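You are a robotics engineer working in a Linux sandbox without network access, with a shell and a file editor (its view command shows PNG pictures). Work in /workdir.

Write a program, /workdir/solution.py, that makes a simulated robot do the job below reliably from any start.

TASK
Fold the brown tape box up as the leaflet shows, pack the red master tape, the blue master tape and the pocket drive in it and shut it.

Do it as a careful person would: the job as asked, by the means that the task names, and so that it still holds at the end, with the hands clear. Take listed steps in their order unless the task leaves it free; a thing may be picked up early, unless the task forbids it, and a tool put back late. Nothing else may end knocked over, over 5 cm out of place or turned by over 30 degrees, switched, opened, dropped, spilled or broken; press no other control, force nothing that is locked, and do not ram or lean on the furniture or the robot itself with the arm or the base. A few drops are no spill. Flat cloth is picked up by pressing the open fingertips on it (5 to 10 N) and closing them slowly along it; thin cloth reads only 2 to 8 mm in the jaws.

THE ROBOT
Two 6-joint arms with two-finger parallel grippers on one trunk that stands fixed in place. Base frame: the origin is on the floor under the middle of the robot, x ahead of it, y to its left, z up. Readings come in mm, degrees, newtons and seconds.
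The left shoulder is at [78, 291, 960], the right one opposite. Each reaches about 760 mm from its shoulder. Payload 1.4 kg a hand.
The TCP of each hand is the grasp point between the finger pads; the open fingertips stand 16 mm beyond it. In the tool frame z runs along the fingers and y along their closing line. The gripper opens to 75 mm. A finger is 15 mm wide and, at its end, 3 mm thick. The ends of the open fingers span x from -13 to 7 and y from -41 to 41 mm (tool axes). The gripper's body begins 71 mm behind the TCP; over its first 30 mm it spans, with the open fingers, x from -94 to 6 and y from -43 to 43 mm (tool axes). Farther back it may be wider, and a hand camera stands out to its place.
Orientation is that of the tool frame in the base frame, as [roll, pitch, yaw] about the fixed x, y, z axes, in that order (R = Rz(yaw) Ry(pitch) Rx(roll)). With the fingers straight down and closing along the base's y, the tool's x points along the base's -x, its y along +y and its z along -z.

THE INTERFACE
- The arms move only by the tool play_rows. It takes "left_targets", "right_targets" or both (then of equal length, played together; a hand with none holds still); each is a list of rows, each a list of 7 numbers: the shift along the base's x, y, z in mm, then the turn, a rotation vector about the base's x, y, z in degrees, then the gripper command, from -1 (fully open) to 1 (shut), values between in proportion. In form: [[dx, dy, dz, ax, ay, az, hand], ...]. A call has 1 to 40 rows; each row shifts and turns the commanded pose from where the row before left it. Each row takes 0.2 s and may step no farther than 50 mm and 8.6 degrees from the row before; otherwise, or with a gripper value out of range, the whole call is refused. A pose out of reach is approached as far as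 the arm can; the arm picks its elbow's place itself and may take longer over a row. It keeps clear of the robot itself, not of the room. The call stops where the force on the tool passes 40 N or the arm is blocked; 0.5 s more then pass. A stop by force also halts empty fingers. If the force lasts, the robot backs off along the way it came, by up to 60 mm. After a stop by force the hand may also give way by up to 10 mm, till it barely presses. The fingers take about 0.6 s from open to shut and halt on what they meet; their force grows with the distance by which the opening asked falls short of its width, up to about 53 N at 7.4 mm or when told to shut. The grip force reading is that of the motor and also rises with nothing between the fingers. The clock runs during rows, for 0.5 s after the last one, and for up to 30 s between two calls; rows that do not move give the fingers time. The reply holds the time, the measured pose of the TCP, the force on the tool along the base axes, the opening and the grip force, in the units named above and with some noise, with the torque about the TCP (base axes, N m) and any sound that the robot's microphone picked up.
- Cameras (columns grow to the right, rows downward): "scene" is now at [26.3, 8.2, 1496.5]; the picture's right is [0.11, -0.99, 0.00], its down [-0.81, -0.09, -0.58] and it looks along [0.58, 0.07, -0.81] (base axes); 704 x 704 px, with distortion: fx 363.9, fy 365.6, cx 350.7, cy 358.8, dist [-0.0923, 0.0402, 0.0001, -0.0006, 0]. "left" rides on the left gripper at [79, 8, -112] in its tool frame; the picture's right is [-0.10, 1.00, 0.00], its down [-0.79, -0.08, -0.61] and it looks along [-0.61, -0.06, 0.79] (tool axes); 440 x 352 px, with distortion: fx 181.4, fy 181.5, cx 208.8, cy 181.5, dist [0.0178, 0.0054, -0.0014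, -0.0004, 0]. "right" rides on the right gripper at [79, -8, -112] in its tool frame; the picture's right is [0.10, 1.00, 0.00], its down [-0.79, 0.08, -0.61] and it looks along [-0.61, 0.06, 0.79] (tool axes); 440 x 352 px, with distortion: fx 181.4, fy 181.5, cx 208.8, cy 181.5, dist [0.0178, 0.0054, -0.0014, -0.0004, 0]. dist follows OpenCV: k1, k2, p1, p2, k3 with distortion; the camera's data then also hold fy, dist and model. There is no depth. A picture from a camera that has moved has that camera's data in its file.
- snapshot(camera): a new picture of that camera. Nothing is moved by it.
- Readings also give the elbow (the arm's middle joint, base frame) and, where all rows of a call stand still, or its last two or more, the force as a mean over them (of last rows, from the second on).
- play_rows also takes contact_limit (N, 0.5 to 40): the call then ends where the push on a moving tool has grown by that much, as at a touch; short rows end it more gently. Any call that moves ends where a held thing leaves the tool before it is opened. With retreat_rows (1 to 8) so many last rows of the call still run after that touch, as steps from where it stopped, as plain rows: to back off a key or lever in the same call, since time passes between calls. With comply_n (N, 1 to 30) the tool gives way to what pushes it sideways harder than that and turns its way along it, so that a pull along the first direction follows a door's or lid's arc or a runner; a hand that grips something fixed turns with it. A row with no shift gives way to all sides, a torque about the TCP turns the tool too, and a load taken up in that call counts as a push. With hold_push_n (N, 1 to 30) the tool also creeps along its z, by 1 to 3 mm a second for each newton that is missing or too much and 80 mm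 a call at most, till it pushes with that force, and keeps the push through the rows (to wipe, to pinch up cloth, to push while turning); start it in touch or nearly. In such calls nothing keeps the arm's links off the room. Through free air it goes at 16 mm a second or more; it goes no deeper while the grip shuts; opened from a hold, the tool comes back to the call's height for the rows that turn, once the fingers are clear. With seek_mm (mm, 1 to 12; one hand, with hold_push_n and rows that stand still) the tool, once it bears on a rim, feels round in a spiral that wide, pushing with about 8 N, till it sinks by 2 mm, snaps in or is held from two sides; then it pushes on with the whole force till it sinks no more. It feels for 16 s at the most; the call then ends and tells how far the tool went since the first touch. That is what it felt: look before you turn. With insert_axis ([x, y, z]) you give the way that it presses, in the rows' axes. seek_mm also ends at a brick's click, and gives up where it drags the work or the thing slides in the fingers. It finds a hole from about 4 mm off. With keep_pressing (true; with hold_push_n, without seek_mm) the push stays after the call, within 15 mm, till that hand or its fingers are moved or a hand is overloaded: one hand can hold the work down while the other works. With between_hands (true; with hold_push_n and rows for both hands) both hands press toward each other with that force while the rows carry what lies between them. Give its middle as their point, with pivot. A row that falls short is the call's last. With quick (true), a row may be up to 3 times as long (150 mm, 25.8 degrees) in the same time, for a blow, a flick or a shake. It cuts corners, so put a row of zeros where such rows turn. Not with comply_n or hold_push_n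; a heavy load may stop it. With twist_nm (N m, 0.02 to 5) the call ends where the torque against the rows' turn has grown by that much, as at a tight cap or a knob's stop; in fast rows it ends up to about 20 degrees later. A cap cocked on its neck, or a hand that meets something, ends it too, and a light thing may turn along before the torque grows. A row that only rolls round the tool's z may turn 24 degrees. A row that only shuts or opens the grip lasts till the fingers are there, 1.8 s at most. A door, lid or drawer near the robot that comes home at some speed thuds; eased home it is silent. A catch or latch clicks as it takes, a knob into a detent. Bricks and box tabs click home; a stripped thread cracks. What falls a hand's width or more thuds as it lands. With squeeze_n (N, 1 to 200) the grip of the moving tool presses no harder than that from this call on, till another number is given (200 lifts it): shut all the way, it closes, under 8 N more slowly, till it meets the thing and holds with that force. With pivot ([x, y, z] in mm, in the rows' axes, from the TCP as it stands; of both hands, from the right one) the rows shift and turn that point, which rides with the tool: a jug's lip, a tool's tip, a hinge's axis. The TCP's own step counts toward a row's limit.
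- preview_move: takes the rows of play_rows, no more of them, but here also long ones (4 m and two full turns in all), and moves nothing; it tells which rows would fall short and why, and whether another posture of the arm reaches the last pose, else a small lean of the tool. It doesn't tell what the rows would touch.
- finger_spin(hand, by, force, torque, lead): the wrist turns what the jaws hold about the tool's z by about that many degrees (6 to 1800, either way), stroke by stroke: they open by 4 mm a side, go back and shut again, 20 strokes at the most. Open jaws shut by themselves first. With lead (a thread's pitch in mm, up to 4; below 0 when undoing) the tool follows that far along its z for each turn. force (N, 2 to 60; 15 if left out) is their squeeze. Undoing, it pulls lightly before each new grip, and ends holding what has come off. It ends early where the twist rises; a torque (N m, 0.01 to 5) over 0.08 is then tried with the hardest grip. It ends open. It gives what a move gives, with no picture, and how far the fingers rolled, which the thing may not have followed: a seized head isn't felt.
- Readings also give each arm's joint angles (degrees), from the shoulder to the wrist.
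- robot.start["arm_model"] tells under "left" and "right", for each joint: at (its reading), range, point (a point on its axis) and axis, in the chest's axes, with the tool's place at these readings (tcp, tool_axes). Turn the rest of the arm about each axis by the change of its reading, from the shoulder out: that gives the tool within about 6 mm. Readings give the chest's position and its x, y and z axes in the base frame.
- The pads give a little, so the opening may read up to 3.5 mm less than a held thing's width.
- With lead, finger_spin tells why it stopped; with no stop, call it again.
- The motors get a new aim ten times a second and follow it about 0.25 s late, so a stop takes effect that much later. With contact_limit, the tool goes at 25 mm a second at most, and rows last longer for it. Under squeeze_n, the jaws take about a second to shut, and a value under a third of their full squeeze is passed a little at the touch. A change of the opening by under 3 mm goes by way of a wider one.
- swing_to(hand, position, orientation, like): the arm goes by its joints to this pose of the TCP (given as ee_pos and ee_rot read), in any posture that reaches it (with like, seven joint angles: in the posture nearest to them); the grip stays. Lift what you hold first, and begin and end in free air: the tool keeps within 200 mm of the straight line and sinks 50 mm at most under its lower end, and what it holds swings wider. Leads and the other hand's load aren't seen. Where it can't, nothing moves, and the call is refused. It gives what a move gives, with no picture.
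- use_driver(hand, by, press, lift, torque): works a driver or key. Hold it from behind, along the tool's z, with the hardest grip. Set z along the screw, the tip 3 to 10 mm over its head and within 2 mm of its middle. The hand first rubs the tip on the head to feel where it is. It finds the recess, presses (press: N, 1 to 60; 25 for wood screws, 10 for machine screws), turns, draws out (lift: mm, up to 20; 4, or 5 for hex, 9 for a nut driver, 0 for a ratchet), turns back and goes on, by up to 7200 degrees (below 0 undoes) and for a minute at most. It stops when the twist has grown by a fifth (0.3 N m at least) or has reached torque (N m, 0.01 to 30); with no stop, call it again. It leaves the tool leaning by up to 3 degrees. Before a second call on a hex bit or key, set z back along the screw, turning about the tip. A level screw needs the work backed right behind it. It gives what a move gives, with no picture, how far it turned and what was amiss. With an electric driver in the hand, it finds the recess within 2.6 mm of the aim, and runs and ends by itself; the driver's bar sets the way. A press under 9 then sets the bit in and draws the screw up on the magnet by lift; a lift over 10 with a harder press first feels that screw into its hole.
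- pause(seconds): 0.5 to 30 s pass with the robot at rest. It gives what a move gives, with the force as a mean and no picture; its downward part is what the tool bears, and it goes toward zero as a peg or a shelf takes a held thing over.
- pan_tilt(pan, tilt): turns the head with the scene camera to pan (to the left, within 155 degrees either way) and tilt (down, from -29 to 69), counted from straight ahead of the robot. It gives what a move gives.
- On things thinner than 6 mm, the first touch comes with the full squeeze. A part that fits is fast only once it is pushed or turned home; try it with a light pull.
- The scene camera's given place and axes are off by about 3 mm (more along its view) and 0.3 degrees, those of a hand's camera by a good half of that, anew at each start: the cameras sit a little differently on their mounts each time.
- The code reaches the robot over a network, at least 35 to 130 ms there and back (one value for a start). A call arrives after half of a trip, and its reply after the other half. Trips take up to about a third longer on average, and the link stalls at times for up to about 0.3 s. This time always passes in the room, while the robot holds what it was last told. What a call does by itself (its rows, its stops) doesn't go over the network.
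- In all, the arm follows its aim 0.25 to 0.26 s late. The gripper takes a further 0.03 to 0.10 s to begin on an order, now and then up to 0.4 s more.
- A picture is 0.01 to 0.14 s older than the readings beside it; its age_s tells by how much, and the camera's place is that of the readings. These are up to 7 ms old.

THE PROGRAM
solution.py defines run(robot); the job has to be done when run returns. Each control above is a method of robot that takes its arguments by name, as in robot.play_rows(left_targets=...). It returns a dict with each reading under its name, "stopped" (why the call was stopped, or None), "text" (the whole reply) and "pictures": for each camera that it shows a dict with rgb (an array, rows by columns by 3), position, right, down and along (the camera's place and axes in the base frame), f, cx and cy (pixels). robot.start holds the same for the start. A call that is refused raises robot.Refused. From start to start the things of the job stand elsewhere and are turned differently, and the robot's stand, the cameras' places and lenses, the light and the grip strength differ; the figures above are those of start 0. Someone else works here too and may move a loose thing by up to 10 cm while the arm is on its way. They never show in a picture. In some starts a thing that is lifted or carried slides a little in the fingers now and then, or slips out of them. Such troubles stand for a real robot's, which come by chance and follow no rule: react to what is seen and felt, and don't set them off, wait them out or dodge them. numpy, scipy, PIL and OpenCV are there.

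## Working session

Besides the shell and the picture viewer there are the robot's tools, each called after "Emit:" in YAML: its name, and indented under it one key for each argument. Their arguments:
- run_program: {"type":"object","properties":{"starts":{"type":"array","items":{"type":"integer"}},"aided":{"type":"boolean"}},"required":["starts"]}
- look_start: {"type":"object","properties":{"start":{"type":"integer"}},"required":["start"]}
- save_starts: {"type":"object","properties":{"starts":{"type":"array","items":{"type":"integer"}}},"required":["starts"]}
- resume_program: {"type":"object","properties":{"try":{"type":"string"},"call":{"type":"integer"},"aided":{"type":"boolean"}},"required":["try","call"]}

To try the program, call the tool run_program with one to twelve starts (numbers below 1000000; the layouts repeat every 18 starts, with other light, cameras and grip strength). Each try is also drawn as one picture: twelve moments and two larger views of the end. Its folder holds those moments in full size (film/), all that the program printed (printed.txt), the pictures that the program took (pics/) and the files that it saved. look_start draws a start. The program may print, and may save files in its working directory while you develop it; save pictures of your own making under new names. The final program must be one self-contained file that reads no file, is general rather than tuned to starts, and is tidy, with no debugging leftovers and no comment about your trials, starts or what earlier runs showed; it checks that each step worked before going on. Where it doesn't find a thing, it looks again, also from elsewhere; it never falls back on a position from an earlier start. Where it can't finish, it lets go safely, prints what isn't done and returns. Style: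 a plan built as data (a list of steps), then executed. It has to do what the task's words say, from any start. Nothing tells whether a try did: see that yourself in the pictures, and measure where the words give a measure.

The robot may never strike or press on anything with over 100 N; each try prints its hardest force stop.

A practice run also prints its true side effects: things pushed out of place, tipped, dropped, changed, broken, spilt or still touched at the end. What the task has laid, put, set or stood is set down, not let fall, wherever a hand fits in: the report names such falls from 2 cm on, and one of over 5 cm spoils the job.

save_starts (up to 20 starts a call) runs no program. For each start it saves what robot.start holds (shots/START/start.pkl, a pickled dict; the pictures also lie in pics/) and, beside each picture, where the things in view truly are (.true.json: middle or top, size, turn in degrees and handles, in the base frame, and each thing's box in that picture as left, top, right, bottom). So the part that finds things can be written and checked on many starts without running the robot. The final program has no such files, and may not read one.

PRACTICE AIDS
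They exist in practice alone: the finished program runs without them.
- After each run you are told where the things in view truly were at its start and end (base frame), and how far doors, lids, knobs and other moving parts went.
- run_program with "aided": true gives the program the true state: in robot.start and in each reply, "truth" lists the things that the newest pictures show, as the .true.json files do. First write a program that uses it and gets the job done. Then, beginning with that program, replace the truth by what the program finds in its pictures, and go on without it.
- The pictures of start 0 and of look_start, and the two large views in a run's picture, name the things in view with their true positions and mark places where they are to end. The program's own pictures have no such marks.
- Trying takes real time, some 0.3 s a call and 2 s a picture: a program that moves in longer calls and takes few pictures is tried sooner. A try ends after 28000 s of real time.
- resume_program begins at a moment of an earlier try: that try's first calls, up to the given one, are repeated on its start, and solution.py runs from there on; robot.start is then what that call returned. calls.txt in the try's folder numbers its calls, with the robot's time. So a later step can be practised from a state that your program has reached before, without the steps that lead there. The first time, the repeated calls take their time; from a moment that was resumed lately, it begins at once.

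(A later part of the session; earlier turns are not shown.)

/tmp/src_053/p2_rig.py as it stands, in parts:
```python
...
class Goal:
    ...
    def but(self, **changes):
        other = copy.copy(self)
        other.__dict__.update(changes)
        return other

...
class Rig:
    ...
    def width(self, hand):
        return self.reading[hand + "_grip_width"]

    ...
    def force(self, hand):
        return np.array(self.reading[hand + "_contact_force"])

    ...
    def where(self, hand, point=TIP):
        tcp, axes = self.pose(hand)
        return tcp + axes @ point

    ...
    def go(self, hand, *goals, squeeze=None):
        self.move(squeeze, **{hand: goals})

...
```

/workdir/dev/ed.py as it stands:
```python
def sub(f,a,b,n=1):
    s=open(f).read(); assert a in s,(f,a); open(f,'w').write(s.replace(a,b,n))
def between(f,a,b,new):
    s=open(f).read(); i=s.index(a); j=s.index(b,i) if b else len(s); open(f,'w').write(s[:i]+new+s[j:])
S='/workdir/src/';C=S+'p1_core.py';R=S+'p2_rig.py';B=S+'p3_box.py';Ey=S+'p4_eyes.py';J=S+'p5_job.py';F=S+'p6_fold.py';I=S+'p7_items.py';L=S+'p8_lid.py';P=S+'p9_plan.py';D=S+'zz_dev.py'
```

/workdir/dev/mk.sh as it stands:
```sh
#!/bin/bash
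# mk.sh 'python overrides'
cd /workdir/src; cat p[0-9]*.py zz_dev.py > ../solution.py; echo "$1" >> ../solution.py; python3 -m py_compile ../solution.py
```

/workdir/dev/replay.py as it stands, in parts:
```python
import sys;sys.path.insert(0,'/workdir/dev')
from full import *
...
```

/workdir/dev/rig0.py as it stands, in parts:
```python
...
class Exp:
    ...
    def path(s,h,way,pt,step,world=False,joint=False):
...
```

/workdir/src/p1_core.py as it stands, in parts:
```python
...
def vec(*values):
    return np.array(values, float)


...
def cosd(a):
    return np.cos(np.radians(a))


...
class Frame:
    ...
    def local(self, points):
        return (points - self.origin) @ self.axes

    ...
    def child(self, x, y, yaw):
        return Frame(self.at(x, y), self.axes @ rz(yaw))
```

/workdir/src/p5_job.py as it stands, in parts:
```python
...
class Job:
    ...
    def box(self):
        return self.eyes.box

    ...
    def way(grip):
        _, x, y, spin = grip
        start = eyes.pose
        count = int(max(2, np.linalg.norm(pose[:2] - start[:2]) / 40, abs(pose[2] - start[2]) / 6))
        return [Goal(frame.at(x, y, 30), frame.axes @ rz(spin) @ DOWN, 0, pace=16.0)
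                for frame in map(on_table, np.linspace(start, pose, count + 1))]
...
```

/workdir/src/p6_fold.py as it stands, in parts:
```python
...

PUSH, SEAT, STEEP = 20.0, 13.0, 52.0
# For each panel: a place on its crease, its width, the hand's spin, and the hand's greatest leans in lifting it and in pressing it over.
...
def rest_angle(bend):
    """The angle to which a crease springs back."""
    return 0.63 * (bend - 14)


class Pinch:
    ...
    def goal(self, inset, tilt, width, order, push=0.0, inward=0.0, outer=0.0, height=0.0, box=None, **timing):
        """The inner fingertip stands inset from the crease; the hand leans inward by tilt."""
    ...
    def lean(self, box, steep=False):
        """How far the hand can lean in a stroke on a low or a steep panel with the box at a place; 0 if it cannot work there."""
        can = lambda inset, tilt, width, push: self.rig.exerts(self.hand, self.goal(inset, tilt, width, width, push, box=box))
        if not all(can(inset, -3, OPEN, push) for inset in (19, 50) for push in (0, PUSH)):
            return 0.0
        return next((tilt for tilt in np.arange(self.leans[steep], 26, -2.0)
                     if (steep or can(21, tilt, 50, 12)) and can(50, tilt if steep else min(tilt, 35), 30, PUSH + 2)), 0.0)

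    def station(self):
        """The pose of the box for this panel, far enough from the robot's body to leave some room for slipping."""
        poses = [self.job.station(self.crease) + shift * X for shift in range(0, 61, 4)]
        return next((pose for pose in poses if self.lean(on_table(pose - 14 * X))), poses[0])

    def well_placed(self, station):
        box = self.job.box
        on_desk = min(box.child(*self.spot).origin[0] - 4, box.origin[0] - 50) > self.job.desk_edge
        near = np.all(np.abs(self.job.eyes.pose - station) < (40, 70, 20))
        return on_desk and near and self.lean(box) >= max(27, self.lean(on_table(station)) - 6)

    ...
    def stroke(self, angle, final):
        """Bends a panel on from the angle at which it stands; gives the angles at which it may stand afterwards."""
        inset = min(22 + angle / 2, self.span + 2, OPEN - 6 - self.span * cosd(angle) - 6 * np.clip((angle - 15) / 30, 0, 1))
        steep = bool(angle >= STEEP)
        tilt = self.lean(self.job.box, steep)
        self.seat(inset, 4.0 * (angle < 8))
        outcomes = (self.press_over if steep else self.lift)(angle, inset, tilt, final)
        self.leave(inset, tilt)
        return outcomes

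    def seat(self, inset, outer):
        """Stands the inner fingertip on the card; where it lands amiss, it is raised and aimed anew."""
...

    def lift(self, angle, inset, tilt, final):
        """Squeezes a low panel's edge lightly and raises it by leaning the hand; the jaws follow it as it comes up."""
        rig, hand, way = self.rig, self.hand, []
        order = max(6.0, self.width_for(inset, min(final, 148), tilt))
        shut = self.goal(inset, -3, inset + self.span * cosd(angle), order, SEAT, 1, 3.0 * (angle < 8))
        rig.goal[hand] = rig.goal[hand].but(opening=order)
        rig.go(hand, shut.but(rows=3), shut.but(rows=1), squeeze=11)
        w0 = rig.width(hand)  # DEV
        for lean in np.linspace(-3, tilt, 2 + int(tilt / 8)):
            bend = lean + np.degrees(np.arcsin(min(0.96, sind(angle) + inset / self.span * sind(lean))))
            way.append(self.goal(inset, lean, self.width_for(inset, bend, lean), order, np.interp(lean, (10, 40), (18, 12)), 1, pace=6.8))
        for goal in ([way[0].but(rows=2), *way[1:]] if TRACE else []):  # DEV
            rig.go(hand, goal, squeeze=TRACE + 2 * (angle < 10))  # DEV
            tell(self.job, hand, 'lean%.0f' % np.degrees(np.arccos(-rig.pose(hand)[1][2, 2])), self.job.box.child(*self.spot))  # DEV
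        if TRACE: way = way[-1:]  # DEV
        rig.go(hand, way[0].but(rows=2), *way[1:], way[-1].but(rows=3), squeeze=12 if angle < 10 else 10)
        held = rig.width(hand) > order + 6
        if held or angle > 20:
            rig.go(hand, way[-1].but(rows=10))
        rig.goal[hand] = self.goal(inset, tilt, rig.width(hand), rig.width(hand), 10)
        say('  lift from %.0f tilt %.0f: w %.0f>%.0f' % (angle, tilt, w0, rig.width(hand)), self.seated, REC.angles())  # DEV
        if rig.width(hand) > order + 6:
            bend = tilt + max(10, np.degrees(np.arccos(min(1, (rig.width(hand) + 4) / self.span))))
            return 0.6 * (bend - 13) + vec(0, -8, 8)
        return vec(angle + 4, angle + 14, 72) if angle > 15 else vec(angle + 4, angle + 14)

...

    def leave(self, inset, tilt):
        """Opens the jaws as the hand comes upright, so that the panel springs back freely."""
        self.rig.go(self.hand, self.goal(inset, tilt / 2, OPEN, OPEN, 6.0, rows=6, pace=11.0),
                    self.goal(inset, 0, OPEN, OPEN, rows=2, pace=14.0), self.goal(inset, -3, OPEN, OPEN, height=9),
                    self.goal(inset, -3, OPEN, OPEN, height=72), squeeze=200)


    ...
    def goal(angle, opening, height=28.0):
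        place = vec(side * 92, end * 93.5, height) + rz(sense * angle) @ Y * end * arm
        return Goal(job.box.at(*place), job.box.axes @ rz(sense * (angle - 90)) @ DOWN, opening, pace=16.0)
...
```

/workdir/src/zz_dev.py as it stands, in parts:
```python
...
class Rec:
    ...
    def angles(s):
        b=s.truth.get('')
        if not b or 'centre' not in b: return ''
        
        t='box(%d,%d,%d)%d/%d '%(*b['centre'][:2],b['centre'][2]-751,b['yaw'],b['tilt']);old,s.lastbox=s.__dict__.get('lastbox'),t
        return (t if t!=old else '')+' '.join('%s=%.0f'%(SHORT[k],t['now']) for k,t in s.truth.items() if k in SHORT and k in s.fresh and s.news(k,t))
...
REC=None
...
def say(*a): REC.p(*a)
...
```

Emit:
run_program:
  starts: [18,20,68,66]
  aided: true

```text
start 18: the program ran to its end; ended at 466 s after 207 calls; force stops 0; side effects: none; picture: runs/054_start18/film.png
truly, at the start (base frame, mm): brown tape box middle [473.0, 196.0, 751.0], turned -17.0 degrees; master tape middle [379.0, -229.0, 758.0], turned -100.0 degrees; brown tape box inside top [474.0, 197.0, 753.0], turned -17.0 degrees; master tape middle [735.0, -82.0, 758.0], turned -60.0 degrees; pocket drive middle [519.0, -97.0, 758.0], turned 22.0 degrees; brown tape box left front ear middle [325.0, 113.0, 751.0], turned to -0.0 degrees (shut 90.0, open 0.0); brown tape box left side middle [361.0, 230.0, 751.0], turned to 0.0 degrees (shut 90.0, open 0.0); brown tape box front wall middle [437.0, 79.0, 751.0], turned to -0.0 degrees (shut 90.0, open 0.0); brown tape box wall top middle [428.0, 51.0, 751.0], turned to 0.0 degrees (shut 90.0, open 0.0); brown tape box inner wall middle [420.0, 24.0, 751.0], turned to 0.0 degrees (shut 90.0, open 0.0); brown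 tape box left back ear middle [398.0, 347.0, 751.0], turned to 0.0 degrees (shut 90.0, open 0.0); brown tape box right front ear middle [548.0, 44.0, 751.0], turned to -0.0 degrees (shut 90.0, open 0.0); brown tape box back wall middle [509.0, 312.0, 751.0], turned to -0.0 degrees (shut 90.0, open 0.0); brown tape box right side middle [585.0, 161.0, 751.0], turned to 0.0 degrees (shut 90.0, open 0.0); brown tape box right back ear middle [621.0, 277.0, 751.0], turned to 0.0 degrees (shut 90.0, open 0.0); brown tape box left lid wing middle [443.0, 459.0, 751.0], turned to 0.0 degrees (shut 90.0, open 0.0)
truly, at the end (base frame, mm): brown tape box middle [369.0, 22.0, 751.0], turned -17.0 degrees; master tape middle [378.0, -236.0, 758.0], turned -99.0 degrees; brown tape box inside top [369.0, 24.0, 753.0], turned -17.0 degrees; master tape middle [401.0, -409.0, 758.0], turned -1.0 degrees; pocket drive middle [462.0, -313.0, 758.0], turned 1.0 degrees; brown tape box left lid wing middle [338.0, 286.0, 752.0], turned to 0.1 degrees (shut 90.0, open 0.0); brown tape box lid flap middle [472.0, 359.0, 752.0], turned to 0.0 degrees (shut 90.0, open 0.0); brown tape box left back ear middle [293.0, 173.0, 752.0], turned to 0.2 degrees (shut 90.0, open 0.0); brown tape box lid middle [439.0, 251.0, 752.0], turned to -0.0 degrees (shut 90.0, open 0.0); brown tape box inner wall middle [316.0, -149.0, 752.0], turned to 0.0 degrees (shut 90.0, open 0.0); brown tape box wall top middle [324.0, -122.0, 752.0], turned to 0.0 degrees (shut 90.0, open 0.0); brown tape box back wall middle [405.0, 139.0, 752.0], turned to 0.0 degrees (shut 90.0, open 0.0); brown tape box front wall middle [333.0, -94.0, 752.0], turned to 0.1 degrees (shut 90.0, open 0.0)
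truly, parts that move: brown tape box left front ear turns from 90 (shut) to 0 (open) degrees: -0 at the start, -0 to -0 on the way, -0 at the end; brown tape box left side turns from 90 (shut) to 0 (open) degrees: 0 at the start, 0 to 0.2 on the way, 0.2 at the end; brown tape box front wall turns from 90 (shut) to 0 (open) degrees: -0 at the start, -0 to 0.1 on the way, 0.1 at the end; brown tape box wall top turns from 90 (shut) to 0 (open) degrees: 0 at the start, 0 to 0 on the way, 0 at the end; brown tape box inner wall turns from 90 (shut) to 0 (open) degrees: 0 at the start, 0 to 0 on the way, 0 at the end; brown tape box left back ear turns from 90 (shut) to 0 (open) degrees: 0 at the start, 0 to 0.2 on the way, 0.2 at the end; brown tape box right front ear turns from 90 (shut) to 0 (open) degrees: -0 at the start, -0 to -0 on the way, -0 at the end; brown tape box back wall turns from 90 (shut) to 0 (open) degrees: -0 at the start, -0 to -0 on the way, 0 at the end
trouble: the box would not slide into place
trouble: the box would not slide into place
Not done: fold up the far wing (the box would not slide into place).

start 20: the program ran to its end; ended at 432 s after 195 calls; force stops 0; side effects: none; picture: runs/054_start20/film.png
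truly, at the start (base frame, mm): brown tape box middle [396.0, 18.0, 751.0], turned 31.0 degrees; master tape middle [401.0, -340.0, 758.0], turned -48.0 degrees; brown tape box inside top [395.0, 19.0, 753.0], turned 31.0 degrees; master tape middle [438.0, -197.0, 761.0], turned -91.0 degrees; pocket drive middle [609.0, -185.0, 758.0], turned 33.0 degrees; brown tape box left back ear middle [234.0, 63.0, 751.0], turned to 0.0 degrees (shut 90.0, open 0.0); brown tape box left side middle [295.0, -42.0, 751.0], turned to 0.0 degrees (shut 90.0, open 0.0); brown tape box back wall middle [334.0, 123.0, 751.0], turned to -0.0 degrees (shut 90.0, open 0.0); brown tape box left lid wing middle [180.0, 172.0, 751.0], turned to 0.0 degrees (shut 90.0, open 0.0); brown tape box lid middle [274.0, 224.0, 751.0], turned to 0.0 degrees (shut 90.0, open 0.0); brown tape box left front ear middle [358.0, -147.0, 751.0], turned to 0.0 degrees (shut 90.0, open 0.0); brown tape box right back ear middle [435.0, 182.0, 751.0], turned to 0.0 degrees (shut 90.0, open 0.0); brown tape box front wall middle [459.0, -87.0, 752.0], turned to 0.0 degrees (shut 90.0, open 0.0); brown tape box right side middle [497.0, 78.0, 752.0], turned to -0.0 degrees (shut 90.0, open 0.0); brown tape box wall top middle [473.0, -112.0, 752.0], turned to -0.0 degrees (shut 90.0, open 0.0); brown tape box right lid wing middle [365.0, 281.0, 751.0], turned to 0.0 degrees (shut 90.0, open 0.0)
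truly, at the end (base frame, mm): brown tape box middle [413.0, 25.0, 751.0], turned 31.0 degrees; master tape middle [401.0, -340.0, 758.0], turned -48.0 degrees; brown tape box inside top [413.0, 26.0, 753.0], turned 31.0 degrees; master tape middle [302.0, -247.0, 758.0], turned 180.0 degrees; pocket drive middle [447.0, -226.0, 758.0], turned -2.0 degrees; brown tape box lid flap middle [231.0, 325.0, 752.0], turned to 0.0 degrees (shut 90.0, open 0.0); brown tape box right lid wing middle [379.0, 288.0, 752.0], turned to 0.0 degrees (shut 90.0, open 0.0); brown tape box lid middle [289.0, 229.0, 752.0], turned to -0.0 degrees (shut 90.0, open 0.0); brown tape box left lid wing middle [196.0, 176.0, 752.0], turned to 0.0 degrees (shut 90.0, open 0.0); brown tape box left front ear middle [377.0, -141.0, 752.0], turned to -0.0 degrees (shut 90.0, open 0.0); brown tape box right back ear middle [450.0, 189.0, 752.0], turned to 0.1 degrees (shut 90.0, open 0.0); brown tape box back wall middle [350.0, 129.0, 752.0], turned to 0.0 degrees (shut 90.0, open 0.0)
truly, parts that move: brown tape box left back ear turns from 90 (shut) to 0 (open) degrees: 0 at the start, 0 to 0.2 on the way, 0.2 at the end; brown tape box left side turns from 90 (shut) to 0 (open) degrees: 0 at the start, 0 to 0.2 on the way, 0.2 at the end; brown tape box back wall turns from 90 (shut) to 0 (open) degrees: -0 at the start, -0 to -0 on the way, 0 at the end; brown tape box left lid wing turns from 90 (shut) to 0 (open) degrees: 0 at the start, 0 to 0 on the way, 0 at the end; brown tape box lid turns from 90 (shut) to 0 (open) degrees: 0 at the start, 0 to 0 on the way, -0 at the end; brown tape box left front ear turns from 90 (shut) to 0 (open) degrees: 0 at the start, 0 to 0 on the way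, -0 at the end; brown tape box right back ear turns from 90 (shut) to 0 (open) degrees: 0 at the start, 0 to 0.2 on the way, 0.1 at the end; brown tape box front wall turns from 90 (shut) to 0 (open) degrees: 0 at the start, 0 to 0.1 on the way, 0 at the end
trouble: the box would not slide into place
trouble: the box would not slide into place
Not done: fold up the far wing (the box would not slide into place).

start 68: the program ran to its end; ended at 186 s after 126 calls; force stops 0; side effects: none; picture: runs/054_start68/film.png
truly, at the start (base frame, mm): brown tape box middle [331.0, 69.0, 751.0], turned 7.0 degrees; master tape middle [359.0, -167.0, 760.0], turned -66.0 degrees; brown tape box inside top [331.0, 70.0, 753.0], turned 7.0 degrees; master tape middle [283.0, -289.0, 758.0], turned 136.0 degrees; pocket drive middle [508.0, -250.0, 760.0], turned 91.0 degrees; brown tape box left side middle [215.0, 54.0, 751.0], turned to -0.0 degrees (shut 90.0, open 0.0); brown tape box front wall middle [347.0, -53.0, 751.0], turned to -0.0 degrees (shut 90.0, open 0.0); brown tape box left front ear middle [231.0, -68.0, 751.0], turned to -0.0 degrees (shut 90.0, open 0.0); brown tape box back wall middle [316.0, 190.0, 751.0], turned to 0.0 degrees (shut 90.0, open 0.0); brown tape box left back ear middle [200.0, 175.0, 751.0], turned to 0.0 degrees (shut 90.0, open 0.0); brown tape box wall top middle [350.0, -81.0, 751.0], turned to -0.0 degrees (shut 90.0, open 0.0); brown tape box right side middle [448.0, 83.0, 751.0], turned to -0.0 degrees (shut 90.0, open 0.0); brown tape box inner wall middle [354.0, -110.0, 751.0], turned to 0.0 degrees (shut 90.0, open 0.0); brown tape box right front ear middle [463.0, -38.0, 751.0], turned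 to -0.0 degrees (shut 90.0, open 0.0); brown tape box right back ear middle [432.0, 204.0, 751.0], turned to 0.0 degrees (shut 90.0, open 0.0); brown tape box lid middle [302.0, 306.0, 751.0], turned to 0.0 degrees (shut 90.0, open 0.0)
truly, at the end (base frame, mm): brown tape box middle [357.0, 15.0, 752.0], turned 12.0 degrees; master tape middle [387.0, -231.0, 758.0], turned -2.0 degrees; brown tape box inside top [357.0, 17.0, 753.0], turned 12.0 degrees; master tape middle [283.0, -289.0, 758.0], turned 136.0 degrees; pocket drive middle [508.0, -250.0, 760.0], turned 91.0 degrees; brown tape box right lid wing middle [408.0, 274.0, 763.0], turned to 34.6 degrees (shut 90.0, open 0.0); brown tape box lid middle [308.0, 250.0, 751.0], turned to 0.0 degrees (shut 90.0, open 0.0); brown tape box right back ear middle [446.0, 159.0, 752.0], turned to 0.2 degrees (shut 90.0, open 0.0); brown tape box lid flap middle [285.0, 360.0, 752.0], turned to 0.3 degrees (shut 90.0, open 0.0); brown tape box back wall middle [332.0, 135.0, 752.0], turned to -0.0 degrees (shut 90.0, open 0.0); brown tape box left lid wing middle [202.0, 231.0, 752.0], turned to 0.3 degrees (shut 90.0, open 0.0); leaflet middle [668.0, 325.0, 883.0], turned -90.0 degrees; brown tape box right side middle [472.0, 40.0, 752.0], turned to 0.2 degrees (shut 90.0, open 0.0); brown tape box left back ear middle [217.0, 110.0, 752.0], turned to 0.1 degrees (shut 90.0, open 0.0); brown tape box left side middle [242.0, -9.0, 752.0], turned to 0.2 degrees (shut 90.0, open 0.0); brown tape box right front ear middle [497.0, -80.0, 752.0], turned to 0.0 degrees (shut 90.0, open 0.0)
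truly, parts that move: brown tape box left side turns from 90 (shut) to 0 (open) degrees: -0 at the start, -0 to 0.2 on the way, 0.2 at the end; brown tape box front wall turns from 90 (shut) to 0 (open) degrees: -0 at the start, -0 to -0 on the way, 0 at the end; brown tape box left front ear turns from 90 (shut) to 0 (open) degrees: -0 at the start, -0 to -0 on the way, -0 at the end; brown tape box back wall turns from 90 (shut) to 0 (open) degrees: 0 at the start, -0.1 to 0 on the way, -0 at the end; brown tape box left back ear turns from 90 (shut) to 0 (open) degrees: 0 at the start, 0 to 0.2 on the way, 0.1 at the end; brown tape box wall top turns from 90 (shut) to 0 (open) degrees: -0 at the start, -0 to -0 on the way, 0 at the end; brown tape box right side turns from 90 (shut) to 0 (open) degrees: -0 at the start, -0 to 0.2 on the way, 0.2 at the end; brown tape box inner wall turns from 90 (shut) to 0 (open) degrees: 0 at the start, 0 to 0 on the way, 0 at the end

start 66: the program ran to its end; ended at 332 s after 149 calls; force stops 0; side effects: none; picture: runs/054_start66/film.png
truly, at the start (base frame, mm): brown tape box middle [363.0, 146.0, 751.0], turned -14.0 degrees; master tape middle [302.0, -277.0, 758.0], turned 100.0 degrees; brown tape box inside top [363.0, 148.0, 753.0], turned -14.0 degrees; master tape middle [303.0, -181.0, 758.0], turned 171.0 degrees; pocket drive middle [416.0, -202.0, 758.0], turned 146.0 degrees; brown tape box left front ear middle [220.0, 55.0, 751.0], turned to -0.0 degrees (shut 90.0, open 0.0); brown tape box front wall middle [334.0, 28.0, 751.0], turned to -0.0 degrees (shut 90.0, open 0.0); brown tape box wall top middle [327.0, 0.0, 751.0], turned to -0.0 degrees (shut 90.0, open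 0.0); brown tape box inner wall middle [320.0, -28.0, 751.0], turned to 0.0 degrees (shut 90.0, open 0.0); brown tape box left side middle [249.0, 174.0, 751.0], turned to 0.0 degrees (shut 90.0, open 0.0); brown tape box right front ear middle [448.0, 0.0, 751.0], turned to -0.0 degrees (shut 90.0, open 0.0); brown tape box right side middle [477.0, 119.0, 751.0], turned to 0.0 degrees (shut 90.0, open 0.0); brown tape box left back ear middle [278.0, 292.0, 751.0], turned to 0.0 degrees (shut 90.0, open 0.0); brown tape box back wall middle [391.0, 265.0, 751.0], turned to -0.0 degrees (shut 90.0, open 0.0); brown tape box right back ear middle [505.0, 237.0, 751.0], turned to 0.0 degrees (shut 90.0, open 0.0); brown tape box lid middle [419.0, 379.0, 751.0], turned to 0.0 degrees (shut 90.0, open 0.0)
truly, at the end (base frame, mm): brown tape box middle [369.0, 18.0, 751.0], turned -14.0 degrees; master tape middle [299.0, -284.0, 758.0], turned 98.0 degrees; brown tape box inside top [369.0, 19.0, 753.0], turned -14.0 degrees; master tape middle [298.0, -206.0, 758.0], turned 169.0 degrees; pocket drive middle [424.0, -235.0, 758.0], turned 162.0 degrees; brown tape box left lid wing middle [323.0, 279.0, 752.0], turned to 0.0 degrees (shut 90.0, open 0.0); brown tape box lid flap middle [453.0, 359.0, 752.0], turned to 0.0 degrees (shut 90.0, open 0.0); brown tape box lid middle [426.0, 250.0, 752.0], turned to -0.0 degrees (shut 90.0, open 0.0); brown tape box left back ear middle [284.0, 164.0, 752.0], turned to 0.2 degrees (shut 90.0, open 0.0); brown tape box inner wall middle [325.0, -157.0, 752.0], turned to 0.2 degrees (shut 90.0, open 0.0); brown tape box wall top middle [332.0, -129.0, 752.0], turned to 0.3 degrees (shut 90.0, open 0.0); brown tape box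 back wall middle [398.0, 136.0, 752.0], turned to 0.0 degrees (shut 90.0, open 0.0); brown tape box front wall middle [339.0, -101.0, 752.0], turned to 0.3 degrees (shut 90.0, open 0.0); brown tape box right lid wing middle [531.0, 228.0, 752.0], turned to 0.0 degrees (shut 90.0, open 0.0); brown tape box left front ear middle [226.0, -73.0, 752.0], turned to 0.0 degrees (shut 90.0, open 0.0)
truly, parts that move: brown tape box left front ear turns from 90 (shut) to 0 (open) degrees: -0 at the start, -0 to -0 on the way, 0 at the end; brown tape box front wall turns from 90 (shut) to 0 (open) degrees: -0 at the start, -0 to 0.5 on the way, 0.3 at the end; brown tape box wall top turns from 90 (shut) to 0 (open) degrees: -0 at the start, -0 to 0.3 on the way, 0.3 at the end; brown tape box inner wall turns from 90 (shut) to 0 (open) degrees: 0 at the start, 0 to 0.2 on the way, 0.2 at the end; brown tape box left side turns from 90 (shut) to 0 (open) degrees: 0 at the start, 0 to 0.2 on the way, 0.2 at the end; brown tape box right front ear turns from 90 (shut) to 0 (open) degrees: -0 at the start, -0 to -0 on the way, 0 at the end; brown tape box right side turns from 90 (shut) to 0 (open) degrees: 0 at the start, 0 to 0.2 on the way, 0.2 at the end; brown tape box left back ear turns from 90 (shut) to 0 (open) degrees: 0 at the start, 0 to 0.2 on the way, 0.2 at the end
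trouble: the box would not slide into place
trouble: the box would not slide into place
Not done: fold up the far wing (the box would not slide into place).
```

```bash
cd /workdir; python3 - <<'E'
import sys;sys.path.insert(0,'/workdir/dev')
from ed import *
sub(F,"near = np.all(np.abs(self.job.eyes.pose - station) < (40, 70, 20))","near = np.all(np.abs(box.origin[:2] - station[:2]) < (50, 75))")
E
awk '/===== fold up the far wing/,/END/' runs/054_start68/log.txt | cut -c1-150 | head -70
```

```text
#29 ===== fold up the far wing t=49 
#33 slid l want [380  74   1] is [372  81   5] F [-4  3 10] w0 box(382,26,0)8/0  
#38   moved box(382,25,0)8/0 
#47 lean2 l want [-22   0   0] is [-18  -2   1] F [ 4 -1 18] w60 box(383,26,1)8/0  
#48 lean5 l want [-22   0   0] is [-20  -2   2] F [ 4  0 17] w60 fW=12 
#49 lean13 l want [-22   0   0] is [-20  -1   2] F [ 3  0 12] w56 fW=23 
#50 lean20 l want [-22   0   0] is [-28  -2  -2] F [ 2 -1 14] w34 box(382,25,1)8/0 fW=6 
#51 lean26 l want [-22   0   0] is [-35  -1  -7] F [ 1 -2 15] w12 box(383,26,1)8/0  
#52 lean34 l want [-22   0   0] is [-33  -3  -9] F [ 3 -1  8] w12  
#53 lean42 l want [-22   0   0] is [-32  -2 -10] F [3 0 8] w12 box(382,26,1)8/0  
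#54 lean50 l want [-22   0   0] is [-30  -3 -11] F [4 0 8] w11  
#55   lift from 0 tilt 53: w 61>11 (-2, 0, 0) 
#65 lean2 l want [-24   0   0] is [-20  -2   1] F [ 3  0 19] w63 box(383,26,1)8/0  
#66 lean5 l want [-24   0   0] is [-22  -1   1] F [ 3  1 18] w62 fW=18 
#67 lean13 l want [-24   0   0] is [-22  -1   1] F [ 4  0 14] w56 box(382,25,1)9/0 fW=27 
#68 lean21 l want [-24   0   0] is [-25   0  -1] F [ 3 -1 13] w40 box(381,24,1)9/0 fW=9 
#69 lean27 l want [-24   0   0] is [-32  -1  -5] F [6 0 8] w19  
#70 lean34 l want [-24   0   0] is [-36  -1  -8] F [ 3 -1  7] w12 box(379,24,1)9/0  
#71 lean42 l want [-24   0   0] is [-33  -2  -9] F [4 1 7] w12  
#72 lean50 l want [-24   0   0] is [-31  -1 -10] F [3 1 8] w12  
#73   lift from 4 tilt 53: w 63>12 (-2, 0, 0) 
#83 lean2 l want [-26   0   0] is [-22  -2   1] F [ 1  1 18] w64 box(380,24,1)9/0  
#84 lean6 l want [-26   0   0] is [-21  -1   1] F [ 3  1 16] w58 fW=22 
#85 lean14 l want [-26   0   0] is [-20  -1   1] F [ 5 -1 15] w51 box(379,23,1)9/0 fW=32 
#86 lean21 l want [-26   0   0] is [-25  -2  -2] F [ 4  0 12] w32 box(373,20,1)10/0 fW=10 
#87 lean27 l want [-26   0   0] is [-34  -2  -6] F [3 0 8] w13 box(372,20,1)11/0  
#88 lean34 l want [-26   0   0] is [-36  -1  -7] F [3 0 7] w13 box(370,19,1)11/0  
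#89 lean42 l want [-26   0   0] is [-34  -1  -9] F [ 3 -2  9] w13 box(369,19,1)11/0  
#90 lean51 l want [-26   0   0] is [-31  -2  -9] F [ 3 -1  7] w13  
#91   lift from 7 tilt 53: w 65>12 (-1, 0, 0) 
#106 lean2 l want [-26   0   0] is [-22  -2   2] F [ 1  1 18] w62  
#107 lean6 l want [-26   0   0] is [-21   0   2] F [ 3  2 15] w55 fW=23 
#108 lean14 l want [-26   0   0] is [-19  -1   1] F [ 3  1 13] w47 box(368,19,1)11/0 fW=32 
#109 lean22 l want [-26   0   0] is [-21  -1  -1] F [ 4  1 12] w40 box(366,17,1)12/0  
#110 lean29 l want [-26   0   0] is [-23  -1  -1] F [ 4 -1 11] w39 box(359,16,1)12/0 fW=40 
#111 lean37 l want [-26   0   0] is [-24  -2   0] F [ 4  0 11] w38 box(357,16,1)12/0 fW=48 
#112 lean45 l want [-26   0   0] is [-22  -2   0] F [ 2  0 12] w38 fW=56 
#113 lean54 l want [-26   0   0] is [-20  -4   2] F [ 2 -1 14] w38 fW=65 
#115   lift from 9 tilt 53: w 63>37 (-3, 0, 0) 
#126 Traceback Traceback (most recent call last):
  File "solution.py", line 1928, in run
    try: real_run(REC)
         ~~~~~~~~^^^^^
  File "solution.py", line 1855, in run
    trouble = attempt(job, action, arguments)
  File "solution.py", line 1841, in attempt
    action(job, *arguments)
    ~~~~~~^^^^^^^^^^^^^^^^^
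  File "solution.py", line 1299, in fold_panel
    outcomes = pinch.stroke(angle, final + 3 * min(2, full_strokes))
  File "solution.py", line 1939, in stroke
    if a>27 or s.k>5: raise SystemError
                      ^^^^^^^^^^^^^^^^^
SystemError

#126 END box(357,15,1)12/0 fW=35
```

```bash
cd /workdir; cat > /tmp/e3.py <<'E'
import sys;sys.path.insert(0,'/workdir/dev')
from ed import *
between(F,'        for goal in ([way[0].but(rows=2)','        rig.go(hand, way[0].but(rows=2), *way[1:], way[-1].but(rows=3), squeeze=12','')
sub(F,'''        steep = bool(angle >= STEEP)
        tilt = self.lean(self.job.box, steep)
        self.seat(inset, 4.0 * (angle < 8))
        outcomes = (self.press_over if steep else self.lift)(angle, inset, tilt, final)
        self.leave(inset, tilt)
        return outcomes
''','''        inset = min(inset, INSET) if angle < LOW else inset
        tilt = self.lean(self.job.box, bool(angle >= STEEP))
        self.seat(inset, 4.0 * (angle < 8))
        outcomes = (self.pry if angle < LOW else self.lift if angle < STEEP else self.press_over)(angle, inset, tilt, final)
        self.leave(inset if angle >= LOW else 8.0, tilt)
        return outcomes
''')
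sub(F,'''    def lift(self, angle''','''    def pry(self, angle, inset, tilt, _):
        """Pinches a flat panel's edge and raises it by leaning the hand.

        The squeeze grows as the inner fingertip slides up to the crease and finds a hold against the rising panel.
        """
        rig, hand, reach, order = self.rig, self.hand, self.span * cosd(angle) - 2, 24.0
        shut = self.goal(inset, -3, inset + reach, order, PUSH - 3, 1, 3.0 * (angle < 8))
        rig.goal[hand] = rig.goal[hand].but(opening=order)
        rig.go(hand, shut.but(rows=3), shut.but(rows=1), squeeze=10)
        slack = np.clip(rig.width(hand) - reach, 0, 24)
        inset = -self.job.box.child(*self.spot).local(rig.where(hand, self.goal(0, 0, rig.width(hand), order).point))[0]
        trace = ['%.0f/%.0f' % (slack, inset)]  # DEV

        def leaning(lean):
            slid = slack * np.interp(lean, (3, 18), (0, 1))
            return self.goal(inset - slid, lean, reach + slack - slid, order, np.interp(lean, (22, 45), (PUSH, 12)), 2, pace=6.8)
        for leans, squeeze in zip(((-3, 7), (12, 18), (22, (22 + tilt) / 2, tilt, tilt, tilt)), SQUEEZES):
            rig.go(hand, *map(leaning, leans), squeeze=squeeze)
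            trace.append('w%.0f F%s a%.0f' % (rig.width(hand), rig.force(hand).round().astype(int), REC.truth.get(self.crease, {}).get('now', 0)))  # DEV
            if rig.width(hand) < order + 6:
                break
        held = rig.width(hand) > order + 6
        if held:
            rig.go(hand, leaning(tilt).but(rows=10))
        say('  pry from %.0f tilt %.0f:' % (angle, tilt), *trace, self.seated, REC.angles())  # DEV
        rig.goal[hand] = self.goal(inset - slack, leans[-1], rig.width(hand), rig.width(hand), 10)
        return rest_angle(tilt + angle + 6) + vec(0, -8, 8) if held else vec(angle + 4, angle + 14)

    def lift(self, angle''')
sub(F,'PUSH, SEAT, STEEP = 20.0, 13.0, 52.0','PUSH, SEAT, LOW, STEEP = 20.0, 13.0, 20.0, 52.0\nINSET, SQUEEZES = 16.0, (12, 15, 19)')
sub(F,'''    def leave(self, inset, tilt):
        """Opens the jaws as the hand comes upright, so that the panel springs back freely."""
''','''    def leave(self, inset):
        """Opens the jaws as the hand comes upright, so that the panel springs back freely."""
        tilt = np.degrees(np.arccos(-self.rig.goal[self.hand].axes[2, 2]))
''')
sub(F,'self.leave(inset if angle >= LOW else 8.0, tilt)','self.leave(inset if angle >= LOW else 8.0)')
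E
python3 /tmp/e3.py; dev/mk.sh 'OVERRIDE=2;GO_ON=True;ATTEMPTS=1
if START in (20,68): SQUEEZES=(12,12,14)
PLAN[2:]=[PLAN[2],PLAN[6],PLAN[7],PLAN[8]]
_fp=Pinch.stroke
def stroke(s,a,f):
    s.k=s.__dict__.get("k",0)+1
    if a>=20 or s.k>4: raise Trouble("enough")
    return _fp(s,a,f)
Pinch.stroke=stroke'; python3 dev/dry.py 0 2 12 14
```

```text
0  399 drag put drag drag put dragbox fS:53 dragbox fW:53 dragbox dragbox dragbox dragbox dragbox dragbox dragbox fl:53 {} TROUBLE the box would not slide into place  TROUBLE enough 
2  444 put drag put dragbox fS:53 dragbox fW:53 dragbox dragbox dragbox dragbox dragbox dragbox dragbox dragbox dragbox dragbox dragbox dragbox dragbox dragbox {} TROUBLE the box would not slide into place  TROUBLE enough 
12  275 fS:53 dragbox fW:53 dragbox dragbox dragbox dragbox dragbox dragbox dragbox fl:53 {} TROUBLE the box would not slide into place  TROUBLE enough 
14  252 put dragbox fS:53 dragbox fW:53 dragbox nW:41 fl:53 {} TROUBLE enough 
solution.py:1150: RuntimeWarning: divide by zero encountered in scalar divide
  slide(job.rig, "left", goal(1), shift * min(1.0, 130 / np.linalg.norm(shift)), 7.0, 0.55)
solution.py:1150: RuntimeWarning: divide by zero encountered in scalar divide
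  slide(job.rig, "left", goal(1), shift * min(1.0, 130 / np.linalg.norm(shift)), 7.0, 0.55)
solution.py:1150: RuntimeWarning: divide by zero encountered in scalar divide
  slide(job.rig, "left", goal(1), shift * min(1.0, 130 / np.linalg.norm(shift)), 7.0, 0.55)
```

```bash
cd /workdir; dev/mk.sh 'OVERRIDE=2;GO_ON=True;ATTEMPTS=1
if START in (20,22): SQUEEZES=(12,12,14)
PLAN[2:]=[PLAN[2],PLAN[6]]+[PLAN[7],PLAN[8]]*(START>20)
_fp=Pinch.stroke
def stroke(s,a,f):
    s.k=s.__dict__.get("k",0)+1
    if a>=20 or s.k>4: raise Trouble("enough")
    return _fp(s,a,f)
Pinch.stroke=stroke'; python3 dev/dry.py 0
```

```text
0  245 drag put drag drag put dragbox fS:53 dragbox fW:53 {} TROUBLE enough 
```

Emit:
run_program:
  starts: [18,20,68,22]
  aided: true

```text
start 18: the program ran to its end; ended at 417 s after 213 calls; force stops 1, the hardest at 40 N; side effects: none; picture: runs/055_start18/film.png
truly, at the start (base frame, mm): brown tape box middle [473.0, 196.0, 751.0], turned -17.0 degrees; master tape middle [379.0, -229.0, 758.0], turned -100.0 degrees; brown tape box inside top [474.0, 197.0, 753.0], turned -17.0 degrees; master tape middle [735.0, -82.0, 758.0], turned -60.0 degrees; pocket drive middle [519.0, -97.0, 758.0], turned 22.0 degrees; brown tape box left front ear middle [325.0, 113.0, 751.0], turned to -0.0 degrees (shut 90.0, open 0.0); brown tape box left side middle [361.0, 230.0, 751.0], turned to 0.0 degrees (shut 90.0, open 0.0); brown tape box front wall middle [437.0, 79.0, 751.0], turned to -0.0 degrees (shut 90.0, open 0.0); brown tape box wall top middle [428.0, 51.0, 751.0], turned to 0.0 degrees (shut 90.0, open 0.0); brown tape box inner wall middle [420.0, 24.0, 751.0], turned to 0.0 degrees (shut 90.0, open 0.0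); brown tape box left back ear middle [398.0, 347.0, 751.0], turned to 0.0 degrees (shut 90.0, open 0.0); brown tape box right front ear middle [548.0, 44.0, 751.0], turned to -0.0 degrees (shut 90.0, open 0.0); brown tape box back wall middle [509.0, 312.0, 751.0], turned to -0.0 degrees (shut 90.0, open 0.0); brown tape box right side middle [585.0, 161.0, 751.0], turned to 0.0 degrees (shut 90.0, open 0.0); brown tape box right back ear middle [621.0, 277.0, 751.0], turned to 0.0 degrees (shut 90.0, open 0.0); brown tape box left lid wing middle [443.0, 459.0, 751.0], turned to 0.0 degrees (shut 90.0, open 0.0)
truly, at the end (base frame, mm): brown tape box middle [366.0, 23.0, 751.0], turned -20.0 degrees; master tape middle [377.0, -238.0, 758.0], turned -99.0 degrees; brown tape box inside top [367.0, 25.0, 753.0], turned -20.0 degrees; master tape middle [775.0, -64.0, 758.0], turned -68.0 degrees; pocket drive middle [460.0, -313.0, 758.0], turned 2.0 degrees; brown tape box right lid wing middle [550.0, 215.0, 752.0], turned to 0.2 degrees (shut 90.0, open 0.0); brown tape box lid middle [448.0, 248.0, 752.0], turned to -0.0 degrees (shut 90.0, open 0.0); brown tape box right back ear middle [515.0, 99.0, 763.0], turned to 0.2 degrees (shut 90.0, open 0.0); brown tape box lid flap middle [487.0, 354.0, 752.0], turned to 0.2 degrees (shut 90.0, open 0.0); brown tape box back wall middle [408.0, 138.0, 752.0], turned to 0.0 degrees (shut 90.0, open 0.0); brown tape box left lid wing middle [349.0, 288.0, 752.0], turned to 0.3 degrees (shut 90.0, open 0.0); brown tape box right side middle [473.0, -16.0, 763.0], turned to 27.5 degrees (shut 90.0, open 0.0); leaflet middle [799.0, 360.0, 883.0], turned -105.0 degrees; brown tape box left back ear middle [298.0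, 178.0, 752.0], turned to 0.2 degrees (shut 90.0, open 0.0); brown tape box left side middle [256.0, 63.0, 752.0], turned to 0.2 degrees (shut 90.0, open 0.0); brown tape box right front ear middle [431.0, -131.0, 763.0], turned to -0.0 degrees (shut 90.0, open 0.0)
truly, parts that move: brown tape box left front ear turns from 90 (shut) to 0 (open) degrees: -0 at the start, -0.1 to -0 on the way, -0.1 at the end; brown tape box left side turns from 90 (shut) to 0 (open) degrees: 0 at the start, 0 to 0.3 on the way, 0.2 at the end; brown tape box front wall turns from 90 (shut) to 0 (open) degrees: -0 at the start, -0 to 0.3 on the way, 0 at the end; brown tape box wall top turns from 90 (shut) to 0 (open) degrees: 0 at the start, 0 to 0 on the way, 0 at the end; brown tape box inner wall turns from 90 (shut) to 0 (open) degrees: 0 at the start, 0 to 0 on the way, -0 at the end; brown tape box left back ear turns from 90 (shut) to 0 (open) degrees: 0 at the start, 0 to 0.3 on the way, 0.2 at the end; brown tape box right front ear turns from 90 (shut) to 0 (open) degrees: -0 at the start, -0 to -0 on the way, -0 at the end; brown tape box back wall turns from 90 (shut) to 0 (open) degrees: -0 at the start, -0.1 to 0.2 on the way, 0 at the end
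trouble: a move was stopped: stopped in row 24 (right hand): the force on the tool passed its limit at 40 N (the readings are from after the stop); the commanded pose is now the measured one
trouble: enough
trouble: enough
The box is folded, packed and shut.

start 20: the program ran to its end; ended at 308 s after 165 calls; force stops 0; side effects: none; picture: runs/055_start20/film.png
truly, at the start (base frame, mm): brown tape box middle [396.0, 18.0, 751.0], turned 31.0 degrees; master tape middle [401.0, -340.0, 758.0], turned -48.0 degrees; brown tape box inside top [395.0, 19.0, 753.0], turned 31.0 degrees; master tape middle [438.0, -197.0, 761.0], turned -91.0 degrees; pocket drive middle [609.0, -185.0, 758.0], turned 33.0 degrees; brown tape box left back ear middle [234.0, 63.0, 751.0], turned to 0.0 degrees (shut 90.0, open 0.0); brown tape box left side middle [295.0, -42.0, 751.0], turned to 0.0 degrees (shut 90.0, open 0.0); brown tape box back wall middle [334.0, 123.0, 751.0], turned to -0.0 degrees (shut 90.0, open 0.0); brown tape box left lid wing middle [180.0, 172.0, 751.0], turned to 0.0 degrees (shut 90.0, open 0.0); brown tape box lid middle [274.0, 224.0, 751.0], turned to 0.0 degrees (shut 90.0, open 0.0); brown tape box left front ear middle [358.0, -147.0, 751.0], turned to 0.0 degrees (shut 90.0, open 0.0); brown tape box right back ear middle [435.0, 182.0, 751.0], turned to 0.0 degrees (shut 90.0, open 0.0); brown tape box front wall middle [459.0, -87.0, 752.0], turned to 0.0 degrees (shut 90.0, open 0.0); brown tape box right side middle [497.0, 78.0, 752.0], turned to -0.0 degrees (shut 90.0, open 0.0); brown tape box wall top middle [473.0, -112.0, 752.0], turned to -0.0 degrees (shut 90.0, open 0.0); brown tape box right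 lid wing middle [365.0, 281.0, 751.0], turned to 0.0 degrees (shut 90.0, open 0.0)
truly, at the end (base frame, mm): brown tape box middle [417.0, 65.0, 752.0], turned 18.0 degrees; master tape middle [401.0, -340.0, 758.0], turned -48.0 degrees; brown tape box inside top [416.0, 66.0, 753.0], turned 18.0 degrees; master tape middle [309.0, -249.0, 758.0], turned -1.0 degrees; pocket drive middle [446.0, -226.0, 758.0], turned 2.0 degrees; brown tape box right lid wing middle [441.0, 327.0, 764.0], turned to 39.9 degrees (shut 90.0, open 0.0); brown tape box lid middle [345.0, 293.0, 751.0], turned to 0.0 degrees (shut 90.0, open 0.0); brown tape box right back ear middle [486.0, 214.0, 768.0], turned to 0.2 degrees (shut 90.0, open 0.0); brown tape box lid flap middle [311.0, 400.0, 752.0], turned to 0.3 degrees (shut 90.0, open 0.0); brown tape box back wall middle [380.0, 181.0, 752.0], turned to -0.1 degrees (shut 90.0, open 0.0); brown tape box left lid wing middle [241.0, 264.0, 752.0], turned to 0.4 degrees (shut 90.0, open 0.0); leaflet middle [668.0, 269.0, 883.0], turned -88.0 degrees; brown tape box right side middle [523.0, 98.0, 768.0], turned to 40.2 degrees (shut 90.0, open 0.0); brown tape box left back ear middle [269.0, 145.0, 752.0], turned to 0.1 degrees (shut 90.0, open 0.0); brown tape box left side middle [305.0, 29.0, 752.0], turned to 0.3 degrees (shut 90.0, open 0.0); brown tape box right front ear middle [560.0, -19.0, 768.0], turned to -0.4 degrees (shut 90.0, open 0.0)
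truly, parts that move: brown tape box left back ear turns from 90 (shut) to 0 (open) degrees: 0 at the start, 0 to 0.2 on the way, 0.1 at the end; brown tape box left side turns from 90 (shut) to 0 (open) degrees: 0 at the start, 0 to 0.3 on the way, 0.3 at the end; brown tape box back wall turns from 90 (shut) to 0 (open) degrees: -0 at the start, -0.1 to 0.1 on the way, -0.1 at the end; brown tape box left lid wing turns from 90 (shut) to 0 (open) degrees: 0 at the start, 0 to 0.4 on the way, 0.4 at the end; brown tape box lid turns from 90 (shut) to 0 (open) degrees: 0 at the start, -0.1 to 0.1 on the way, 0 at the end; brown tape box left front ear turns from 90 (shut) to 0 (open) degrees: 0 at the start, 0 to 0.4 on the way, 0.2 at the end; brown tape box right back ear turns from 90 (shut) to 0 (open) degrees: 0 at the start, 0 to 0.2 on the way, 0.2 at the end; brown tape box front wall turns from 90 (shut) to 0 (open) degrees: 0 at the start, 0 to 0.7 on the way, 0.1 at the end
trouble: enough
trouble: enough
The box is folded, packed and shut.

start 68: the program ran to its end; ended at 307 s after 178 calls; force stops 0; side effects: none; picture: runs/055_start68/film.png
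truly, at the start (base frame, mm): brown tape box middle [331.0, 69.0, 751.0], turned 7.0 degrees; master tape middle [359.0, -167.0, 760.0], turned -66.0 degrees; brown tape box inside top [331.0, 70.0, 753.0], turned 7.0 degrees; master tape middle [283.0, -289.0, 758.0], turned 136.0 degrees; pocket drive middle [508.0, -250.0, 760.0], turned 91.0 degrees; brown tape box left side middle [215.0, 54.0, 751.0], turned to -0.0 degrees (shut 90.0, open 0.0); brown tape box front wall middle [347.0, -53.0, 751.0], turned to -0.0 degrees (shut 90.0, open 0.0); brown tape box left front ear middle [231.0, -68.0, 751.0], turned to -0.0 degrees (shut 90.0, open 0.0); brown tape box back wall middle [316.0, 190.0, 751.0], turned to 0.0 degrees (shut 90.0, open 0.0); brown tape box left back ear middle [200.0, 175.0, 751.0], turned to 0.0 degrees (shut 90.0, open 0.0); brown tape box wall top middle [350.0, -81.0, 751.0], turned to -0.0 degrees (shut 90.0, open 0.0); brown tape box right side middle [448.0, 83.0, 751.0], turned to -0.0 degrees (shut 90.0, open 0.0); brown tape box inner wall middle [354.0, -110.0, 751.0], turned to 0.0 degrees (shut 90.0, open 0.0); brown tape box right front ear middle [463.0, -38.0, 751.0], turned to -0.0 degrees (shut 90.0, open 0.0); brown tape box right back ear middle [432.0, 204.0, 751.0], turned to 0.0 degrees (shut 90.0, open 0.0); brown tape box lid middle [302.0, 306.0, 751.0], turned to 0.0 degrees (shut 90.0, open 0.0)
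truly, at the end (base frame, mm): brown tape box middle [455.0, 6.0, 752.0], turned 6.0 degrees; master tape middle [387.0, -234.0, 758.0], turned -4.0 degrees; brown tape box inside top [455.0, 8.0, 753.0], turned 6.0 degrees; master tape middle [283.0, -289.0, 758.0], turned 136.0 degrees; pocket drive middle [508.0, -250.0, 760.0], turned 91.0 degrees; brown tape box lid flap middle [416.0, 354.0, 760.0], turned to 25.0 degrees (shut 90.0, open 0.0); brown tape box lid middle [428.0, 244.0, 751.0], turned to 0.0 degrees (shut 90.0, open 0.0); brown tape box left lid wing middle [324.0, 236.0, 760.0], turned to 26.4 degrees (shut 90.0, open 0.0); brown tape box right lid wing middle [532.0, 259.0, 761.0], turned to 28.9 degrees (shut 90.0, open 0.0); brown tape box back wall middle [441.0, 128.0, 752.0], turned to -0.0 degrees (shut 90.0, open 0.0); leaflet middle [668.0, 325.0, 883.0], turned -90.0 degrees; brown tape box left back ear middle [325.0, 114.0, 752.0], turned to 0.2 degrees (shut 90.0, open 0.0); brown tape box right back ear middle [555.0, 140.0, 763.0], turned to 0.1 degrees (shut 90.0, open 0.0); brown tape box left side middle [339.0, -7.0, 752.0], turned to 0.3 degrees (shut 90.0, open 0.0); brown tape box right side middle [569.0, 19.0, 763.0], turned to 26.8 degrees (shut 90.0, open 0.0); brown tape box left front ear middle [352.0, -129.0, 752.0], turned to 0.2 degrees (shut 90.0, open 0.0)
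truly, parts that move: brown tape box left side turns from 90 (shut) to 0 (open) degrees: -0 at the start, -0 to 0.3 on the way, 0.3 at the end; brown tape box front wall turns from 90 (shut) to 0 (open) degrees: -0 at the start, -0 to 0.3 on the way, 0.1 at the end; brown tape box left front ear turns from 90 (shut) to 0 (open) degrees: -0 at the start, -0 to 0.2 on the way, 0.2 at the end; brown tape box back wall turns from 90 (shut) to 0 (open) degrees: 0 at the start, -0.2 to 0.1 on the way, -0 at the end; brown tape box left back ear turns from 90 (shut) to 0 (open) degrees: 0 at the start, 0 to 0.2 on the way, 0.2 at the end; brown tape box wall top turns from 90 (shut) to 0 (open) degrees: -0 at the start, -0 to -0 on the way, -0 at the end; brown tape box right side turns from 90 (shut) to 0 (open) degrees: -0 at the start, -0 to 58.3 on the way, 26.8 at the end; brown tape box inner wall turns from 90 (shut) to 0 (open) degrees: 0 at the start, 0 to 0 on the way, 0 at the end
trouble: enough
trouble: enough
trouble: enough
trouble: enough
The box is folded, packed and shut.

start 22: the program ran to its end; ended at 344 s after 194 calls; force stops 0; side effects: none; picture: runs/055_start22/film.png
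truly, at the start (base frame, mm): brown tape box middle [394.0, 42.0, 752.0], turned 13.0 degrees; master tape middle [416.0, -272.0, 758.0], turned -10.0 degrees; brown tape box inside top [394.0, 43.0, 753.0], turned 13.0 degrees; master tape middle [473.0, -385.0, 758.0], turned -96.0 degrees; pocket drive middle [329.0, -387.0, 758.0], turned -90.0 degrees; brown tape box left side middle [280.0, 16.0, 752.0], turned to -0.0 degrees (shut 90.0, open 0.0); brown tape box left front ear middle [306.0, -103.0, 752.0], turned to -0.0 degrees (shut 90.0, open 0.0); brown tape box left back ear middle [253.0, 135.0, 752.0], turned to -0.0 degrees (shut 90.0, open 0.0); brown tape box front wall middle [420.0, -78.0, 752.0], turned to -0.0 degrees (shut 90.0, open 0.0); brown tape box wall top middle [427.0, -106.0, 752.0], turned to -0.0 degrees (shut 90.0, open 0.0); brown tape box back wall middle [367.0, 161.0, 752.0], turned to -0.1 degrees (shut 90.0, open 0.0); brown tape box inner wall middle [433.0, -134.0, 752.0], turned to 0.0 degrees (shut 90.0, open 0.0); brown tape box right side middle [508.0, 67.0, 752.0], turned to -0.0 degrees (shut 90.0, open 0.0); brown tape box right front ear middle [535.0, -52.0, 752.0], turned to -0.0 degrees (shut 90.0, open 0.0); brown tape box left lid wing middle [237.0, 256.0, 752.0], turned to 0.0 degrees (shut 90.0, open 0.0); brown tape box right back ear middle [482.0, 186.0, 752.0], turned to -0.0 degrees (shut 90.0, open 0.0)
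truly, at the end (base frame, mm): brown tape box middle [450.0, 4.0, 752.0], turned 10.0 degrees; master tape middle [416.0, -272.0, 758.0], turned -10.0 degrees; brown tape box inside top [450.0, 6.0, 753.0], turned 10.0 degrees; master tape middle [473.0, -385.0, 758.0], turned -96.0 degrees; pocket drive middle [329.0, -387.0, 758.0], turned -90.0 degrees; brown tape box lid flap middle [390.0, 346.0, 765.0], turned to 38.6 degrees (shut 90.0, open 0.0); brown tape box lid middle [409.0, 240.0, 751.0], turned to 0.0 degrees (shut 90.0, open 0.0); brown tape box left lid wing middle [304.0, 225.0, 759.0], turned to 22.9 degrees (shut 90.0, open 0.0); brown tape box right lid wing middle [510.0, 261.0, 764.0], turned to 37.5 degrees (shut 90.0, open 0.0); brown tape box back wall middle [429.0, 125.0, 751.0], turned to -0.0 degrees (shut 90.0, open 0.0); brown tape box left back ear middle [314.0, 104.0, 752.0], turned to 0.2 degrees (shut 90.0, open 0.0); brown tape box right back ear middle [540.0, 144.0, 766.0], turned to 0.1 degrees (shut 90.0, open 0.0); brown tape box left side middle [335.0, -16.0, 752.0], turned to 0.3 degrees (shut 90.0, open 0.0); brown tape box right side middle [561.0, 24.0, 766.0], turned to 33.6 degrees (shut 90.0, open 0.0); leaflet middle [789.0, 286.0, 883.0], turned -71.0 degrees; brown tape box left front ear middle [356.0, -136.0, 752.0], turned to 0.2 degrees (shut 90.0, open 0.0)
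truly, parts that move: brown tape box left side turns from 90 (shut) to 0 (open) degrees: -0 at the start, -0 to 0.3 on the way, 0.3 at the end; brown tape box left front ear turns from 90 (shut) to 0 (open) degrees: -0 at the start, -0 to 0.3 on the way, 0.2 at the end; brown tape box left back ear turns from 90 (shut) to 0 (open) degrees: -0 at the start, -0 to 0.2 on the way, 0.2 at the end; brown tape box front wall turns from 90 (shut) to 0 (open) degrees: -0 at the start, -0 to 0.3 on the way, 0.1 at the end; brown tape box wall top turns from 90 (shut) to 0 (open) degrees: -0 at the start, -0.1 to -0 on the way, -0 at the end; brown tape box back wall turns from 90 (shut) to 0 (open) degrees: -0.1 at the start, -0.2 to 0.1 on the way, -0 at the end; brown tape box inner wall turns from 90 (shut) to 0 (open) degrees: 0 at the start, 0 to 0 on the way, 0 at the end; brown tape box right side turns from 90 (shut) to 0 (open) degrees: -0 at the start, -0 to 67.1 on the way, 33.6 at the end
trouble: enough
trouble: enough
trouble: enough
trouble: enough
The box is folded, packed and shut.
```

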